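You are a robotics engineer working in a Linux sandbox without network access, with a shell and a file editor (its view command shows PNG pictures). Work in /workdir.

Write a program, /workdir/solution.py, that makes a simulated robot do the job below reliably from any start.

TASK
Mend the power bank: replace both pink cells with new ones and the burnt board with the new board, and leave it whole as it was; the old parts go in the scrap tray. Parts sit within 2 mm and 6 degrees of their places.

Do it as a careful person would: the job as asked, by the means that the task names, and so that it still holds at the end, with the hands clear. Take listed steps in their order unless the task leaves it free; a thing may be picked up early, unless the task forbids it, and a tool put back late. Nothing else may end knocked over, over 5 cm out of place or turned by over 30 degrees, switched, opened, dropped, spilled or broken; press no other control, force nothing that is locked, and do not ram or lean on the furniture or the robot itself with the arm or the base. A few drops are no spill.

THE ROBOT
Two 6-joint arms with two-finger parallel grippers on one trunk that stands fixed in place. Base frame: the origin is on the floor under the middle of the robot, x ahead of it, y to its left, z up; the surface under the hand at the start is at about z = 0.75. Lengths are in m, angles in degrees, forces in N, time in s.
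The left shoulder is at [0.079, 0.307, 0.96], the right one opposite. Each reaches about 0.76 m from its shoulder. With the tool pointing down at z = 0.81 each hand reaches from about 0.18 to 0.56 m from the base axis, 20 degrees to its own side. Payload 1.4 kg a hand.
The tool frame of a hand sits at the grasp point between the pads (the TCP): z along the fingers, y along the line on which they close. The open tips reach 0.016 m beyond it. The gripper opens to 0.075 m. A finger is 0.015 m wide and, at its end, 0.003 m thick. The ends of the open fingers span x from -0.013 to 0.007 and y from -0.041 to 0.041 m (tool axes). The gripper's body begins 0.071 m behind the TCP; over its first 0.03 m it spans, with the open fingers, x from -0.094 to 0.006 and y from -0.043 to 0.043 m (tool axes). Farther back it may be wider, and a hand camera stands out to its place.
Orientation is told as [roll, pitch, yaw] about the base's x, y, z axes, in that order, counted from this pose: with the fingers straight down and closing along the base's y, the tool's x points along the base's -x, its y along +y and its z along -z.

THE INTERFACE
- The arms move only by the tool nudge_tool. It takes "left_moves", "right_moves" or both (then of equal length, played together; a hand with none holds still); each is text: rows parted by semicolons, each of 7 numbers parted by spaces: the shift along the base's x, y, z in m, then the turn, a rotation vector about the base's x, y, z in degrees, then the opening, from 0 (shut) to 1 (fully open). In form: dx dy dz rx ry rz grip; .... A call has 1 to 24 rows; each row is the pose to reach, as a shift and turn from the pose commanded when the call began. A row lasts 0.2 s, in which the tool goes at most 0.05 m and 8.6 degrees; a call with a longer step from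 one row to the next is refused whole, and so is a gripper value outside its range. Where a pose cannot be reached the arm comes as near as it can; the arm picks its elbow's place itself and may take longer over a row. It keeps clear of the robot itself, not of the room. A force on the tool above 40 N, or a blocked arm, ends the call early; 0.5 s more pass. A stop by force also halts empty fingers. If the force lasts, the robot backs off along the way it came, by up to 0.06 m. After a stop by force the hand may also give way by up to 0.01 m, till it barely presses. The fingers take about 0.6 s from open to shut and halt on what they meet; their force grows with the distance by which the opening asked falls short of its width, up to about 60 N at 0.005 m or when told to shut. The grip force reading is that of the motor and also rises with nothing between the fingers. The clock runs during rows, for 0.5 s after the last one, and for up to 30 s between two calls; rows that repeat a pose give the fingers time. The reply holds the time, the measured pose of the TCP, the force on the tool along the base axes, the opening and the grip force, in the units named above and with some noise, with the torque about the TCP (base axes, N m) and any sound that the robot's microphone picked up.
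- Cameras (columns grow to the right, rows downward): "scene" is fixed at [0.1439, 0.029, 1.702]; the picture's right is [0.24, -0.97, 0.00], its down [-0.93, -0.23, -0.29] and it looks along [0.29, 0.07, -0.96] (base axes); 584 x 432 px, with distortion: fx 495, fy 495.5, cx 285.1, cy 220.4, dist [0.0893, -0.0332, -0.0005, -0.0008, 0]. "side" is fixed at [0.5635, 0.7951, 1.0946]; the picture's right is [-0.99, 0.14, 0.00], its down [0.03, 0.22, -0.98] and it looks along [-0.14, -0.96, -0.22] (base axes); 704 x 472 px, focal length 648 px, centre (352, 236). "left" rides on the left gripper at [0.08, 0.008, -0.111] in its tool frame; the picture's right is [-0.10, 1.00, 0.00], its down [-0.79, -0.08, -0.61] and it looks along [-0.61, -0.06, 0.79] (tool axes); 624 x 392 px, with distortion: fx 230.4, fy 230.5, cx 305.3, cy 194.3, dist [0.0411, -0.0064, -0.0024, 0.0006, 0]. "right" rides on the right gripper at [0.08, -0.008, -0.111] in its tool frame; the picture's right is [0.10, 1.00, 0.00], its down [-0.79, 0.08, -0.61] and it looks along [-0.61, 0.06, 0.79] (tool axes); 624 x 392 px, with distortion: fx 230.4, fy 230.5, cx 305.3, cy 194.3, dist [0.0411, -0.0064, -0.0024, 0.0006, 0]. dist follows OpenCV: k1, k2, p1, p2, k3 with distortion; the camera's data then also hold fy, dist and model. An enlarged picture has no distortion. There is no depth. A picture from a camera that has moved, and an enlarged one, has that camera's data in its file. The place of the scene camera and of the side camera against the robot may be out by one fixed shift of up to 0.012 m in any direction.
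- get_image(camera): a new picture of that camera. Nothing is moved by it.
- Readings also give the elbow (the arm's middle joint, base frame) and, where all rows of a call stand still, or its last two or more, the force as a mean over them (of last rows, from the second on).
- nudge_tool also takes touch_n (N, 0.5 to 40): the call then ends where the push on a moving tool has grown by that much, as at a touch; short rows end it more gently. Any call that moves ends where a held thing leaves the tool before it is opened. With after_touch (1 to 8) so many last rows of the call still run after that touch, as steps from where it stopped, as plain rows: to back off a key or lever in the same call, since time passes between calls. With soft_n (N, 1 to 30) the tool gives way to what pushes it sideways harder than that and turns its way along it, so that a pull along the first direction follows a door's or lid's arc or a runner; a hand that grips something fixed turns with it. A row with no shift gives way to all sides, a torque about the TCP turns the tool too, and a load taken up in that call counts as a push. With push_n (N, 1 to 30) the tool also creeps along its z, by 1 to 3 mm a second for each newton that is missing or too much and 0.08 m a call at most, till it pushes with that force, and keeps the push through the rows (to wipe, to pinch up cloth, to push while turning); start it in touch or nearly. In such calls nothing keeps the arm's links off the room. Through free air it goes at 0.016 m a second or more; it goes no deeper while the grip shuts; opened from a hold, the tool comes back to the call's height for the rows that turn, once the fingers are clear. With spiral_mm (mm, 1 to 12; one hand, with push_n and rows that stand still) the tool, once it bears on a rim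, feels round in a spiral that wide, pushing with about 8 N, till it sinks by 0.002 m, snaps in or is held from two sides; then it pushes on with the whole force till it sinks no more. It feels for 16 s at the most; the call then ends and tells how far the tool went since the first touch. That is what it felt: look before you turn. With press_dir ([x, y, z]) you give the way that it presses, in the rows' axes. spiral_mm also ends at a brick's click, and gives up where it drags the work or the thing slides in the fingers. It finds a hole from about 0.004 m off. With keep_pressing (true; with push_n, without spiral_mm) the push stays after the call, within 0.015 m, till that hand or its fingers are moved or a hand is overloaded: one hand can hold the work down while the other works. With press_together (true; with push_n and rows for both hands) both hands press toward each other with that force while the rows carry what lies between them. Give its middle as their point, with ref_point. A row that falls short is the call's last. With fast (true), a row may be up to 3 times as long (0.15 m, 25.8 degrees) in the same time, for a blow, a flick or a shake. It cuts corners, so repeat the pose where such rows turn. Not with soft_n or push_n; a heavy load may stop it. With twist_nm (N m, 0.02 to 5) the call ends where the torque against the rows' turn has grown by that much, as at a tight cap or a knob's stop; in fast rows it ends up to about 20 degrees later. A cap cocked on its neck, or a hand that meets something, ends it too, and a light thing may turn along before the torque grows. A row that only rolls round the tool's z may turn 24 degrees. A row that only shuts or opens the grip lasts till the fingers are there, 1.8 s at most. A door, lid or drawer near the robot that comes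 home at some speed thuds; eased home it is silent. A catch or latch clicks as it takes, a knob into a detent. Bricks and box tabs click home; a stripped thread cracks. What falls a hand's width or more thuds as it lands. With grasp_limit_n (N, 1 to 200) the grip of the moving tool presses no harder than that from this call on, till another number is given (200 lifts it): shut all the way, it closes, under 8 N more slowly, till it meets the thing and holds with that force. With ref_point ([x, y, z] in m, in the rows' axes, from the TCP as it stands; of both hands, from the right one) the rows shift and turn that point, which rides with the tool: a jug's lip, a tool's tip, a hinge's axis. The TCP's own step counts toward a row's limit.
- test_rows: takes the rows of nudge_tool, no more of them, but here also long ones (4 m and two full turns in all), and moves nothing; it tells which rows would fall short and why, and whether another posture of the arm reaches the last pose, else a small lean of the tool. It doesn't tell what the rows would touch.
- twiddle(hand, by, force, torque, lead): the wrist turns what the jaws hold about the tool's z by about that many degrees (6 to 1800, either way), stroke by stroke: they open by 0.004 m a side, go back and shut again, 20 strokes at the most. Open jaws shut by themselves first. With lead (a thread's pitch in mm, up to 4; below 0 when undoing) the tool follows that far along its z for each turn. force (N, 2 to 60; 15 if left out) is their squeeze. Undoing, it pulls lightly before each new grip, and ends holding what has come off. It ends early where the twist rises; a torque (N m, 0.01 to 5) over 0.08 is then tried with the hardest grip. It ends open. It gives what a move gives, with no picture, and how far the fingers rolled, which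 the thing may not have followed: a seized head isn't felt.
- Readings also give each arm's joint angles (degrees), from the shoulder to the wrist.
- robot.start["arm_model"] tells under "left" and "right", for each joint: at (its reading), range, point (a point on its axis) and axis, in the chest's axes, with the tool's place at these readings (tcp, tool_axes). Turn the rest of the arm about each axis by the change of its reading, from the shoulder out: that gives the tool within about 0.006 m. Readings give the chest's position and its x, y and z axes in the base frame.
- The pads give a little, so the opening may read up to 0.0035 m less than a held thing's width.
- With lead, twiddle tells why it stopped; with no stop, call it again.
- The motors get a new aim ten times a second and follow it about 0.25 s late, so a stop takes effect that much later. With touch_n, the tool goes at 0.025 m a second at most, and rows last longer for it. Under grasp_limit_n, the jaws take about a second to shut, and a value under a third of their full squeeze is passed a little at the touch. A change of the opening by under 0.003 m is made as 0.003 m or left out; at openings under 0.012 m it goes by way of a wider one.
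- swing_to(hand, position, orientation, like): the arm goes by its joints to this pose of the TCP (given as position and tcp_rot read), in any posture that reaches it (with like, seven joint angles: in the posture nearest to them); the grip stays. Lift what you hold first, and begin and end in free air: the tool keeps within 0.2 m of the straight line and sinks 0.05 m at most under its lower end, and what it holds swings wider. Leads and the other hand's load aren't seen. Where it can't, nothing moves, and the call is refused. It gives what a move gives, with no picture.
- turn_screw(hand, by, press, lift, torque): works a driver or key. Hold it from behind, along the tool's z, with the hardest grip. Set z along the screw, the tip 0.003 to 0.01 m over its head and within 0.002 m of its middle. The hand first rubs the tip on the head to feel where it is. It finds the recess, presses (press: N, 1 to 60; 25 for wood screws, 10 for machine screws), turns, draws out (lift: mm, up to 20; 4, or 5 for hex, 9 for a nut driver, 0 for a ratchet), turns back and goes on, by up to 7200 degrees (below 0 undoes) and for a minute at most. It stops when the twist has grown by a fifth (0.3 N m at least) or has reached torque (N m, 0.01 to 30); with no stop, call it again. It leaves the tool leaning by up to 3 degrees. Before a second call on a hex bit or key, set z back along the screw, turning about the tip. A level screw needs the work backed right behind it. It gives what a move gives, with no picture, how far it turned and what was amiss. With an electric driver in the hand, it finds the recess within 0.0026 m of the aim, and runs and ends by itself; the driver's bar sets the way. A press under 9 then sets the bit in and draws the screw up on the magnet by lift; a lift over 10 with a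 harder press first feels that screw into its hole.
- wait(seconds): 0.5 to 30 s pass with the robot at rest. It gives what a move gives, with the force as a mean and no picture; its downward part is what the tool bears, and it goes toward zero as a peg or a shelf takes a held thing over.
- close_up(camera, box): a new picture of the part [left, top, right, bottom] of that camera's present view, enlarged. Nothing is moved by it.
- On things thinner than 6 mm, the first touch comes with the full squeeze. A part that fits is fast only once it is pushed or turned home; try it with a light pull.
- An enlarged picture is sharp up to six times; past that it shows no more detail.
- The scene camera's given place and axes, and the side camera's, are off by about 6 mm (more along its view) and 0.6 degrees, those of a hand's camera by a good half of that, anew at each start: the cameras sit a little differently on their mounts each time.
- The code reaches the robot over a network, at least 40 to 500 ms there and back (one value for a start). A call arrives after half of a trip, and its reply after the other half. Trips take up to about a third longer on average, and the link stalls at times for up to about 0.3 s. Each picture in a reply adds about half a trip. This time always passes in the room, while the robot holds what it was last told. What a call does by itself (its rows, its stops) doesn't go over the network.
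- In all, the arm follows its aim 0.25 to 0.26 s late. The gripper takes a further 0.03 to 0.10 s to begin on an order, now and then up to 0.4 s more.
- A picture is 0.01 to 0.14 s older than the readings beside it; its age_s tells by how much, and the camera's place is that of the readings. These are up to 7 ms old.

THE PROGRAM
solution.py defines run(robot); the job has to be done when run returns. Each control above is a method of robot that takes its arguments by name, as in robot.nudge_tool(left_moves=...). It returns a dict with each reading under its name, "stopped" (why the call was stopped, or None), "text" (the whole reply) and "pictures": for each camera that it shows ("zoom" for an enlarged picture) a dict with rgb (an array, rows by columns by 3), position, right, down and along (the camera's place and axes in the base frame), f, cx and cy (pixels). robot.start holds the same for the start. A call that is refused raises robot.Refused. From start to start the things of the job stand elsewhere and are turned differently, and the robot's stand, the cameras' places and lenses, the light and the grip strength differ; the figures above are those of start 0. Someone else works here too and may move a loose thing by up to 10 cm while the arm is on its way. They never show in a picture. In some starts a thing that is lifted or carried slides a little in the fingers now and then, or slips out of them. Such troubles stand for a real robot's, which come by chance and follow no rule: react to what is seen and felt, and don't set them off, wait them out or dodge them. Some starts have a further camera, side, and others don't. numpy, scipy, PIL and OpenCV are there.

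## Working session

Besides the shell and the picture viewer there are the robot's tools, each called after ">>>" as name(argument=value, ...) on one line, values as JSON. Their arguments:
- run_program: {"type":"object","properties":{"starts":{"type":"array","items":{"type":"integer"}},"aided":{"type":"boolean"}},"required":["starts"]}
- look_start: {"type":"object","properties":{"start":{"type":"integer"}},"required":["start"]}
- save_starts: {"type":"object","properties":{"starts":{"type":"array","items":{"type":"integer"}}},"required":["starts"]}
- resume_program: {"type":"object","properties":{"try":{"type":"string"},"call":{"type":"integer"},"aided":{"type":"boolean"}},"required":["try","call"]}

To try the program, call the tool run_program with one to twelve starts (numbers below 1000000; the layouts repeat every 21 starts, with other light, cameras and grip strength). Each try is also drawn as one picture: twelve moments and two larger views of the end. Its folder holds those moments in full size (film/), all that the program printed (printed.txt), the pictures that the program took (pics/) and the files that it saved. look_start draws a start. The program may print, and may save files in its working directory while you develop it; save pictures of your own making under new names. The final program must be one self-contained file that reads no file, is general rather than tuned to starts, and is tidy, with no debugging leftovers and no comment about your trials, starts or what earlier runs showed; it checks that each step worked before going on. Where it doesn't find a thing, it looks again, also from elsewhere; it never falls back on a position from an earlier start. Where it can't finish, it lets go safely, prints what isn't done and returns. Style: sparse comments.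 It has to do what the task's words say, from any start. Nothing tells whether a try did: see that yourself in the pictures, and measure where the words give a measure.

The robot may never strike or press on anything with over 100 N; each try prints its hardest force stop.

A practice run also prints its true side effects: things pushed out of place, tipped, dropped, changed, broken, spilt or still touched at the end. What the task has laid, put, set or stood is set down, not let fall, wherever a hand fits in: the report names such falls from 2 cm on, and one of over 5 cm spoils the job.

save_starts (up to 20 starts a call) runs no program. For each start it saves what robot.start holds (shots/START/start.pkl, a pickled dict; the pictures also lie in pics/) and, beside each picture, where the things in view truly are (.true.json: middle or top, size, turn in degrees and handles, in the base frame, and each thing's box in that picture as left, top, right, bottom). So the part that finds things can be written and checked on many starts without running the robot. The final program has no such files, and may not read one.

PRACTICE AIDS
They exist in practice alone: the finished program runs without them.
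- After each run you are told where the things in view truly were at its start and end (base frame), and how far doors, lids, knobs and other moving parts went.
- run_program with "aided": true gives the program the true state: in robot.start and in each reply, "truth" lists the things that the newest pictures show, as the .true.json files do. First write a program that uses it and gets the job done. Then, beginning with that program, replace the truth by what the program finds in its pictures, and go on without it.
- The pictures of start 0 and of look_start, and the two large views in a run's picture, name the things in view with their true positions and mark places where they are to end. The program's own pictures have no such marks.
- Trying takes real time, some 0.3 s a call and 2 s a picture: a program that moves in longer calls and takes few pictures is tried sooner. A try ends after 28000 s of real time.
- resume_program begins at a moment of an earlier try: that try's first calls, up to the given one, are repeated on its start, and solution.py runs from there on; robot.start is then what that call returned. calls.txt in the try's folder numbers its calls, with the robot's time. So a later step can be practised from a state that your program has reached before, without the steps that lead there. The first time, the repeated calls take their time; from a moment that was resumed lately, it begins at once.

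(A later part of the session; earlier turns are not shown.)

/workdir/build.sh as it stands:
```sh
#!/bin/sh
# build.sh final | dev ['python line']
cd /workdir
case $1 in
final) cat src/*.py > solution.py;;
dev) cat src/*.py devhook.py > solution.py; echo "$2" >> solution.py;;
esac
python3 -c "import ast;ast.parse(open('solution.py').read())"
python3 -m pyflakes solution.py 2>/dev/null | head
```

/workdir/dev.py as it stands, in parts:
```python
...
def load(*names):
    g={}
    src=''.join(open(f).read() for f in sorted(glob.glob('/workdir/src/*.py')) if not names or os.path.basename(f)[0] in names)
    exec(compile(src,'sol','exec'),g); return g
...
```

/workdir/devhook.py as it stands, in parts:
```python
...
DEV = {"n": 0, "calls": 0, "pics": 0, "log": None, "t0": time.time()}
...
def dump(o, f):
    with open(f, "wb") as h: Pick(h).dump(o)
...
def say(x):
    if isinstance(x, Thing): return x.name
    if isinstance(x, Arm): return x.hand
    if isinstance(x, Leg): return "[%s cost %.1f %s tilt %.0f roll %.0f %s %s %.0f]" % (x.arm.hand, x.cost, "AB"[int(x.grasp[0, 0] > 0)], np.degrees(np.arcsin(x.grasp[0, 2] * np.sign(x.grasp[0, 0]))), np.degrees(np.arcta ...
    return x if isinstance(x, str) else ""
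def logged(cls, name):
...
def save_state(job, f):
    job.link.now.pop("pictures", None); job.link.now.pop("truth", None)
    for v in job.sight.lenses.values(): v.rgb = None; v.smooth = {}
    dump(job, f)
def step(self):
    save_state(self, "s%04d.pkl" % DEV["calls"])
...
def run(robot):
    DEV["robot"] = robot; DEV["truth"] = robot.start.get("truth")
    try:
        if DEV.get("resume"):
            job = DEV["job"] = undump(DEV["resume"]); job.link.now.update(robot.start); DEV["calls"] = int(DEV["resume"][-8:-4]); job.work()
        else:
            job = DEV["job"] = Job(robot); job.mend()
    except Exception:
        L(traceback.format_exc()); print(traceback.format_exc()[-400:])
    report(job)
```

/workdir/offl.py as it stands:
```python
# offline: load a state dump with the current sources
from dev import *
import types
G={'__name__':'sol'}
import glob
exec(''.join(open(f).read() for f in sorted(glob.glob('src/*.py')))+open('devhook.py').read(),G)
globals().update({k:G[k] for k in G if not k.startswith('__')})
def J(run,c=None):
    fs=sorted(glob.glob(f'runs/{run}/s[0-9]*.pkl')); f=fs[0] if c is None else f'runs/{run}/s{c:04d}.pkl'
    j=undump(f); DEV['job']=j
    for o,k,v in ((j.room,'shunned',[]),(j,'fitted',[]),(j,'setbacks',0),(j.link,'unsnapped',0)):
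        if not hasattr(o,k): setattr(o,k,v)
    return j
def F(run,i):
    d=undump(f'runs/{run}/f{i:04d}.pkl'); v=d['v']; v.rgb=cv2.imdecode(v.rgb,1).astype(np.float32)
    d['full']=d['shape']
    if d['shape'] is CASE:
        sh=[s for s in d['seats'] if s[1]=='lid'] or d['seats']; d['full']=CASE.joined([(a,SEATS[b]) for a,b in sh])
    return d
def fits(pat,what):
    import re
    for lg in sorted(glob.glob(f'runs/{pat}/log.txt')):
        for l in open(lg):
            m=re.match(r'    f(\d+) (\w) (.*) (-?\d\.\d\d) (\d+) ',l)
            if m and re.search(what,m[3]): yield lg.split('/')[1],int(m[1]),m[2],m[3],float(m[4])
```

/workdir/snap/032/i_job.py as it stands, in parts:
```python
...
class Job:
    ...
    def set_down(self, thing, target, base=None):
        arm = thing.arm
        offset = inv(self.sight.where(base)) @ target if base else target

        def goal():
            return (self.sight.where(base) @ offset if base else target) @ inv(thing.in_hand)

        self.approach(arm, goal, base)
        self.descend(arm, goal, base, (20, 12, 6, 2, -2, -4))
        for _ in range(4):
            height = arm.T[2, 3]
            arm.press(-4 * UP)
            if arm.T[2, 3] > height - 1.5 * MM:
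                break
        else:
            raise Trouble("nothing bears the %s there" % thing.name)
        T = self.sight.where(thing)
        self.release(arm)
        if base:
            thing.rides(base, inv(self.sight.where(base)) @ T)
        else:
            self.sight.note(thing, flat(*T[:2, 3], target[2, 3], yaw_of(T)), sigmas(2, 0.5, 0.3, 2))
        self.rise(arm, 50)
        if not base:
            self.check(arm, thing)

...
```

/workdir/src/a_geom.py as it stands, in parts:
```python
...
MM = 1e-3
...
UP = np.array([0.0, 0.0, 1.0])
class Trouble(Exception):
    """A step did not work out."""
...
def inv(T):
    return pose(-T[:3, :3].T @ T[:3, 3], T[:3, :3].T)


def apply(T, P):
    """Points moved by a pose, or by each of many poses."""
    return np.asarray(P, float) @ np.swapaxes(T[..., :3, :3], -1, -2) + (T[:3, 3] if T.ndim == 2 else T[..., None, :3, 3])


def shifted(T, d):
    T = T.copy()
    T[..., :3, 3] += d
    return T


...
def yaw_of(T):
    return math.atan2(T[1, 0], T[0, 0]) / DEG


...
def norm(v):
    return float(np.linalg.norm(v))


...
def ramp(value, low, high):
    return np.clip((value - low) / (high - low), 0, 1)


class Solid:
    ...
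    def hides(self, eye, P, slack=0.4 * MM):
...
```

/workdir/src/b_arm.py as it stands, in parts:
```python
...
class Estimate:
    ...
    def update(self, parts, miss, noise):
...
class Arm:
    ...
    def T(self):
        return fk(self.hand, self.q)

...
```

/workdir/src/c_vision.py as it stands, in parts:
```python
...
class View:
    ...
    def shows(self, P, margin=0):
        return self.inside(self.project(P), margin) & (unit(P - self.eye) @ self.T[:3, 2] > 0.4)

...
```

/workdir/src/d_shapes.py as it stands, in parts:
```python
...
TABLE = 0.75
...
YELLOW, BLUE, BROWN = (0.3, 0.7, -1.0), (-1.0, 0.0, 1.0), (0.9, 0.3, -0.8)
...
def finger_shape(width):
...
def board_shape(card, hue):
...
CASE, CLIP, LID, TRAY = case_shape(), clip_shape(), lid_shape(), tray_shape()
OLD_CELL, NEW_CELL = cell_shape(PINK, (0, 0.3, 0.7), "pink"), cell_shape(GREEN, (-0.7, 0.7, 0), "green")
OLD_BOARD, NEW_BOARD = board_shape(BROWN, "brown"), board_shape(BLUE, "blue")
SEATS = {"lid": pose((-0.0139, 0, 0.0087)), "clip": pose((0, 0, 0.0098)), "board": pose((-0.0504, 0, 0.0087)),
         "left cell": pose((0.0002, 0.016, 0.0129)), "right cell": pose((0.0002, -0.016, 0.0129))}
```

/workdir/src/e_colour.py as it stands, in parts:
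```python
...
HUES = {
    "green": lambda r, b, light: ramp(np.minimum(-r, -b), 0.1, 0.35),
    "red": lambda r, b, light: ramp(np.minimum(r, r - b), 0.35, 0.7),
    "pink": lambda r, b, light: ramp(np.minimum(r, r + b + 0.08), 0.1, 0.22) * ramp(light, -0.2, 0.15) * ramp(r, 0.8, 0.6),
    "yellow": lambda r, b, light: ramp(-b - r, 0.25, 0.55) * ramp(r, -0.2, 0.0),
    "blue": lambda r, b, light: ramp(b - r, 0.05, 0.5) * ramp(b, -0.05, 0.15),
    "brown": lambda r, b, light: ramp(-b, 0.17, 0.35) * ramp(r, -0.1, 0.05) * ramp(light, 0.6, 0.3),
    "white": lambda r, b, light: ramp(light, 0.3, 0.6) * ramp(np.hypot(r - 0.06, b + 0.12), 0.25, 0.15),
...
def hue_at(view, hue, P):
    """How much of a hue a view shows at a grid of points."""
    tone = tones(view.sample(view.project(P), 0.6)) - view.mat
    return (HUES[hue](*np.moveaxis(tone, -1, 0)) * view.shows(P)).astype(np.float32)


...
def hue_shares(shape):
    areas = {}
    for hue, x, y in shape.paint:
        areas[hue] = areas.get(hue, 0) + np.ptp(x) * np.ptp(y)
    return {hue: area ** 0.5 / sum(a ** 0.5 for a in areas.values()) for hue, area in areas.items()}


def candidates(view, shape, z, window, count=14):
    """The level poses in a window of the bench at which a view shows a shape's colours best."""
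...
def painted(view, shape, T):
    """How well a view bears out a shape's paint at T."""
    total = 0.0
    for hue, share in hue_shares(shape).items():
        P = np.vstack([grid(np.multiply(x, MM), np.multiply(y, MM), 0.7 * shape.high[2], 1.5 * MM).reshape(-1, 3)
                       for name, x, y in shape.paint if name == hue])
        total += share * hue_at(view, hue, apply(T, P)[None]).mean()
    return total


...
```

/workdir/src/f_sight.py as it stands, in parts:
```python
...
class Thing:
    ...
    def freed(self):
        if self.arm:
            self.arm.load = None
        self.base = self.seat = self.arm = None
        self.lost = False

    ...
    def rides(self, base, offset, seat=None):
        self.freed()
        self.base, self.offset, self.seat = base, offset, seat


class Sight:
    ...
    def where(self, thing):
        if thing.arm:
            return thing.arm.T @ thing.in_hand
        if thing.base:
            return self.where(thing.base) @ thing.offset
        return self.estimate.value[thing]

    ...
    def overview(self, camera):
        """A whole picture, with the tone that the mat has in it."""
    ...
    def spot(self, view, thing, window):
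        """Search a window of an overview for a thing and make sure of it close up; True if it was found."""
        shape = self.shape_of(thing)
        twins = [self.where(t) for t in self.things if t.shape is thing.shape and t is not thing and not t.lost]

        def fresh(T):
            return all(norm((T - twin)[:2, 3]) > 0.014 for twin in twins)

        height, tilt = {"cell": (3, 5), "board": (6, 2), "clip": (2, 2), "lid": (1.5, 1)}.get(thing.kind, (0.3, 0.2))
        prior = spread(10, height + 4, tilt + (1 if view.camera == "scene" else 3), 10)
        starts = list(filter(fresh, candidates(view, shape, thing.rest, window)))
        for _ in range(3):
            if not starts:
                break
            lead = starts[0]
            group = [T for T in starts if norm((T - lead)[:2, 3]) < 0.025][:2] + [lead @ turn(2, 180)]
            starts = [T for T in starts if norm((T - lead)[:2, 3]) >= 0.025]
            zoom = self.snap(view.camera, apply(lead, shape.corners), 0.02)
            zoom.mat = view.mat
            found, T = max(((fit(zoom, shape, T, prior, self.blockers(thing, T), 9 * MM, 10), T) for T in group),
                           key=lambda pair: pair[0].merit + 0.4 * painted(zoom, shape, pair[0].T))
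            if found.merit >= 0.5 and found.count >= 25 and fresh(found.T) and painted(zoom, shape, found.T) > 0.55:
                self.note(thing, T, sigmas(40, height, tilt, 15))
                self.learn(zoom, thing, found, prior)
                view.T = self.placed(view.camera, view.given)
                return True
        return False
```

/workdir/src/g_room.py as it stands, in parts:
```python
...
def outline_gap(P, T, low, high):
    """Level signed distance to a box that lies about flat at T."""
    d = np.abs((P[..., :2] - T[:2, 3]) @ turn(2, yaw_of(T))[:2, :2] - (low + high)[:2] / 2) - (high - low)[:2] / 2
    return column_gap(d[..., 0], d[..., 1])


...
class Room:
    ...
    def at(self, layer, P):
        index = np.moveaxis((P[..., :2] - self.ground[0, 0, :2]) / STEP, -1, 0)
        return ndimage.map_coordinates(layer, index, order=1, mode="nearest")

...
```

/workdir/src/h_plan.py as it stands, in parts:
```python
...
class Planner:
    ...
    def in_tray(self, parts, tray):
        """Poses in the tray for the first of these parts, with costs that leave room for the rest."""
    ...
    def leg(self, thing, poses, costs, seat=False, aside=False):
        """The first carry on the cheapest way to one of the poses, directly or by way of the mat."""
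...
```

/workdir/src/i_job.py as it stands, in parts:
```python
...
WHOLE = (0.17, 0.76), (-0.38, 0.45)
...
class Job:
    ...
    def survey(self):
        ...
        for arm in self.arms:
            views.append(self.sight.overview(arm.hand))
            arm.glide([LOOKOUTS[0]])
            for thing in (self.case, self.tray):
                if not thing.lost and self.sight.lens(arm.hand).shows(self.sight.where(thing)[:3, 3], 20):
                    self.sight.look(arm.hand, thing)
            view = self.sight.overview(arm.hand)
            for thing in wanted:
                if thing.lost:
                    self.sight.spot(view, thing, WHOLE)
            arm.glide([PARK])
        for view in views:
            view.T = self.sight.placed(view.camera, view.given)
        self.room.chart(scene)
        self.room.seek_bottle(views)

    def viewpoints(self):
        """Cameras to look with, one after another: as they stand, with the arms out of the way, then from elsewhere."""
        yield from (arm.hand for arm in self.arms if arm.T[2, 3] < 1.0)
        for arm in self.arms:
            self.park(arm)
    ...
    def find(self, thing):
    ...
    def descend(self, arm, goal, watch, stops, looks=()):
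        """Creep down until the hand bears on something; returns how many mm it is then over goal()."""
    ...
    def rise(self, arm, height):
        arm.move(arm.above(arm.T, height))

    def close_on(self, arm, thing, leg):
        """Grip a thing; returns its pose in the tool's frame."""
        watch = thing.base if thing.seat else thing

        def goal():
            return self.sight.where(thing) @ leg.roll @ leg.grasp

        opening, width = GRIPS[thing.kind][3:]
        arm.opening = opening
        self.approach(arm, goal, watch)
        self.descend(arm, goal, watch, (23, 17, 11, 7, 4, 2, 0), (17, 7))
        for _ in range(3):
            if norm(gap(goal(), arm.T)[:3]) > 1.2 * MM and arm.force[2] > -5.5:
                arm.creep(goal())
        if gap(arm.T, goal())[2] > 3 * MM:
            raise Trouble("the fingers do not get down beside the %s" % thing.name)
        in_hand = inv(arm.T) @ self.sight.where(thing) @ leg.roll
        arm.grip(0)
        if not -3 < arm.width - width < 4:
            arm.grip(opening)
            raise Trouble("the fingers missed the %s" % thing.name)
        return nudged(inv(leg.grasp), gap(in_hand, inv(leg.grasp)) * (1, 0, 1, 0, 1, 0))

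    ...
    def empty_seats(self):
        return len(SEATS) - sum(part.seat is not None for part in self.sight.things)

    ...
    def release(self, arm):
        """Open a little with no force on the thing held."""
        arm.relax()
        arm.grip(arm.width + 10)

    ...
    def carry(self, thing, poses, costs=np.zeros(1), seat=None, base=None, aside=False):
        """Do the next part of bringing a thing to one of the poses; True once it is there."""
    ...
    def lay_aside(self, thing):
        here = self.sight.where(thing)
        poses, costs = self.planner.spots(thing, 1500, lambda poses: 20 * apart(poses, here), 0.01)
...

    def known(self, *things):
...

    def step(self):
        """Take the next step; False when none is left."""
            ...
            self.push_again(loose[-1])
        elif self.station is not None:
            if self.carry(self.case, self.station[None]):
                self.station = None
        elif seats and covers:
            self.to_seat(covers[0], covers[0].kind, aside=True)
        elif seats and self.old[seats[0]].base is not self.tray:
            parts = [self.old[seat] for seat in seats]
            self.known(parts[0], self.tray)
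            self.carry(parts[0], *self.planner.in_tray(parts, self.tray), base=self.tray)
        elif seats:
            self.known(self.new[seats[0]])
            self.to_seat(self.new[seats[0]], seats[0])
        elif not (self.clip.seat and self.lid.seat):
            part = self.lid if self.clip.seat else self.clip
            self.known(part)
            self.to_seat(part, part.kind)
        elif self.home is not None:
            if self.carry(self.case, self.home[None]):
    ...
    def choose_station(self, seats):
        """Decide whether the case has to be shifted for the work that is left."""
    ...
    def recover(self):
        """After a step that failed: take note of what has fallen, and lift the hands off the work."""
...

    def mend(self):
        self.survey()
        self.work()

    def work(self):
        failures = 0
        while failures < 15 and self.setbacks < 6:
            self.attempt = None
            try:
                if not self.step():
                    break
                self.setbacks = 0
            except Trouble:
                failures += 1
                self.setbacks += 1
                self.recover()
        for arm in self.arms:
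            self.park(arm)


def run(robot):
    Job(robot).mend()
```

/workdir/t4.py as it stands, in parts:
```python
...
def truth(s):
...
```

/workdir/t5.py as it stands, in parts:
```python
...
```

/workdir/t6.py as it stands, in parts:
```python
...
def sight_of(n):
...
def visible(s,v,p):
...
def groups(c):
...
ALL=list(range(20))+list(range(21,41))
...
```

View /workdir/v/a.png

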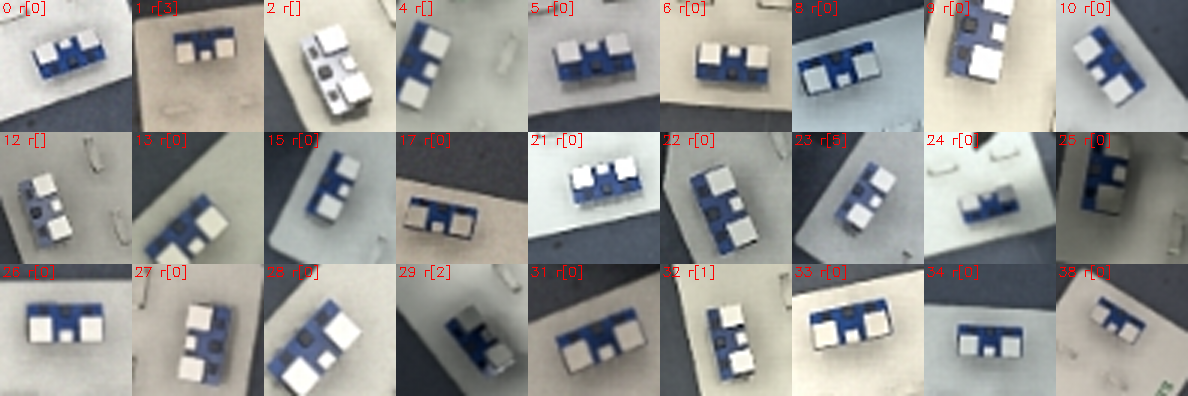

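```bash
cd /workdir && python3 - <<'E'
from t6 import *
def ranks():
    out=[]
    for n in ALL:
        s=sight_of(n); t=[t for t in t4.truth(n) if t['name']=='new board']
        if not t: continue
        p=np.array(t[0]['centre'])
        for cam in ('scene','left','right'):
            v=s.overview(cam)
            if not (visible(s,v,p) if cam=='scene' else v.shows(p,25) and not any(so.hides(v.eye,p[None])[0] for so in finger_shape(75).at(s.arms[cam].T,.01))): continue
            g=groups(candidates(v,NEW_BOARD,.756,WHOLE,30)); r=[i for i,T in enumerate(g) if norm(T[:2,3]-p[:2])<.04]
            out.append('%d%s:%s/%d'%(n,cam[0],r[0] if r else '-',len(g)))
    print(*[o for o in out if ':0/' not in o], len(out), 'mean groups %.1f'%np.mean([int(o.split('/')[1]) for o in out]))
ranks()
HUES['blue']=lambda r,b,light: ramp(b-r,.05,.5)*ramp(b,-.05,.15)*ramp(light,.9,.4)
ranks()
HUES['blue']=lambda r,b,light: ramp(b-r,.05,.4)*ramp(b,-.05,.15)*ramp(light,.7,.3)
ranks()
E
```

```text
1s:3/10 2s:-/13 3r:1/11 7r:1/11 10l:3/5 12s:-/10 17l:3/7 18r:-/8 23s:5/9 24r:1/12 25r:2/3 29s:2/7 29r:3/6 30r:1/7 32s:1/12 33l:-/4 38l:-/11 39r:1/6 40l:2/13 40r:1/12 88 mean groups 8.4
1s:1/10 2s:-/13 3r:1/10 10l:3/5 12s:-/10 17l:3/7 18r:-/8 23s:6/9 25r:2/3 29r:3/6 33l:-/4 38l:-/11 40l:1/13 40r:1/12 88 mean groups 8.4
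2s:-/13 10l:1/6 12s:-/9 17l:2/7 18r:-/8 23s:8/12 25r:1/5 29r:3/8 33l:-/6 38l:-/11 88 mean groups 9.1
```

```bash
cd /workdir && python3 - <<'E'
def sub(f,a,b,n=1):
    s=open(f).read(); assert s.count(a)>=1,(f,a); open(f,'w').write(s.replace(a,b,n))
sub('src/e_colour.py','''    "brown":''','''    "navy": lambda r, b, light: ramp(b - r, 0.05, 0.4) * ramp(b, -0.05, 0.15) * ramp(light, 0.8, 0.35),
    "brown":''')
sub('src/d_shapes.py','board_shape(BLUE, "blue")','board_shape(BLUE, "navy")')
sub('src/e_colour.py','''    total = 0.0
    for hue, share in hue_shares(shape).items():
''','''    total, shares = 1.0, hue_shares(shape)
    for hue, share in shares.items():
''')
sub('src/e_colour.py','''        total += share * hue_at(view, hue, apply(T, P)[None]).mean()
''','''        total *= max(hue_at(view, hue, apply(T, P)[None]).mean(), 0.25 * (share < max(shares.values()))) ** share
''')
sub('src/f_sight.py','''        for _ in range(3):
            if not starts:''','''        for _ in range(4):
            if not starts:''')
sub('src/f_sight.py','''            if found.merit >= 0.5 and found.count >= 25 and fresh(found.T) and painted(zoom, shape, found.T) > 0.55:
''','''            paint = painted(zoom, shape, found.T)
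            if found.merit >= 0.5 and found.count >= 25 and fresh(found.T) and paint > max(0.3, 1.05 - found.merit):
''')
s=open('src/i_job.py').read()
i=s.index('    def mend(self):')
s=s[:i]+'''    def work(self):
        failures = 0
        for _ in range(120):
            self.attempt = None
            try:
                if not self.step():
                    return
                self.setbacks = 0
            except Trouble as trouble:
                print("Setback:", trouble)
                failures += 1
                self.setbacks += 1
                self.recover()
                if failures == 20 or self.setbacks == 7:
                    raise
        raise Trouble("the work does not come to an end")

    def let_go(self, arm):
        """Lay down what a hand still holds: on free mat if that can be done, else right below."""
        for _ in range(3):
            try:
                if arm.load:
                    self.lay_aside(arm.load)
            except Trouble:
                self.recover()
        if arm.load:
            start = arm.T
            floor = shifted(start, UP * (TABLE - start[2, 3]))
            self.descend(arm, lambda: floor, None, np.arange((start[2, 3] - TABLE) / MM, 0, -6))
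            self.release(arm)
            arm.load.freed()
            self.rise(arm, 50)

    def undone(self):
        wants = [(part.base is self.tray, "the %s is not in the scrap tray" % part.name) for part in self.old.values()]
        wants += [(part.seat, "the %s is not in its place" % part.name) for part in (*self.new.values(), self.clip, self.lid)]
        wants += [(self.link.unsnapped <= self.empty_seats(), "a part was not heard to snap home"),
                  (self.home is None, "the power bank is not back where it lay")]
        return [words for done, words in wants if not done]

    def mend(self):
        try:
            self.survey()
            self.work()
        except Trouble as trouble:
            print("Giving up:", trouble)
        for deed, arm in itertools.product((self.let_go, self.park), self.arms):
            with contextlib.suppress(Trouble):
                deed(arm)
        undone = self.undone()
        print("Not done: %s." % "; ".join(undone) if undone else "The power bank is mended.")


def run(robot):
    Job(robot).mend()
'''
open('src/i_job.py','w').write(s)
sub('src/i_job.py','''            if thing.lost:
                self.find(thing)

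''','''            if thing.lost:
                self.find(thing)
                if thing in self.old.values():
                    self.book_scrap(thing)

    def book_scrap(self, part):
        """An old part that lies within the tray's walls is where it belongs."""
        tray, T = self.sight.where(self.tray), self.sight.where(part)
        if outline_gap(T[:3, 3], tray, TRAY.low, TRAY.high) < -5 * MM:
            part.rides(self.tray, inv(tray) @ T)

''')
sub('src/i_job.py','''            self.known(parts[0], self.tray)
            self.carry(parts[0], *self.planner.in_tray(parts, self.tray), base=self.tray)
''','''            self.known(self.tray, parts[0])
            if parts[0].base is not self.tray:
                self.carry(parts[0], *self.planner.in_tray(parts, self.tray), base=self.tray)
''')
sub('devhook.py','''job.link.now.update(robot.start); DEV["calls"] = int(DEV["resume"][-8:-4]); job.work()''','''job.link.now.update(robot.start); DEV["calls"] = int(DEV["resume"][-8:-4]); job.survey = lambda: None; job.mend()''')
sub('devhook.py','''    dump(job, f)
''','''    job.__dict__.pop("survey", None); dump(job, f)
''')
sub('devhook.py','''    return x if isinstance(x, str) else ""''','''    if isinstance(x, np.ndarray) and x.shape == (4, 4): return "%s %.0f" % ((x[:2, 3] * 1e3).round(), yaw_of(x))
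    return x if isinstance(x, str) else ""''')
E
./build.sh dev 'DEV["keep"]=1'; python3 t5.py 034 | head -3; python3 - <<'E'
from offl import *
import time
for run,c in (('034_start10',74),('034_start10',187),('034_start0',None)):
    j=J(run,c); t=time.time()
    ld=[a.load for a in j.arms if a.load]
    if c==74: print(say(j.planner.leg(j.lid,(j.sight.where(j.case)@SEATS['lid'])[None],np.zeros(1),True,True)))
    if c==187: print(ld[0].name, say(j.planner.leg(ld[0],*j.planner.in_tray(list(j.old.values()),j.tray))))
    if c is None: j.choose_station(list(j.old)); print(say(j.station))
    print(time.time()-t)
E
```

```text
034_start0 | lid 3/3 g29,43 | clip 5/6 g15,30 | cell 3/4 g21,32 | cell 5/4 g21,32 | board 1/1 g37,44
034_start1 | lid 6/3 g29,39 | clip 5/6 g31,44 | cell 4/5 g29,40 | cell 6/4 g28,36 | board 4/5 g30,38
034_start10 | lid 4/2 g36,46 | clip 2/2 g31,44 | cell 16/2 g28,35 | cell 17/2 g28,35 | board 16/1 g37,44
[left cost 3.6 A tilt -25 roll 0 mat [480. 220.] 0]
0.28850340843200684
pink cell [left cost 14.5 A tilt -30 roll 0 mat [560.  -0.] -15]
0.5514812469482422
[ 325. -170.] -50
4.546149253845215
```

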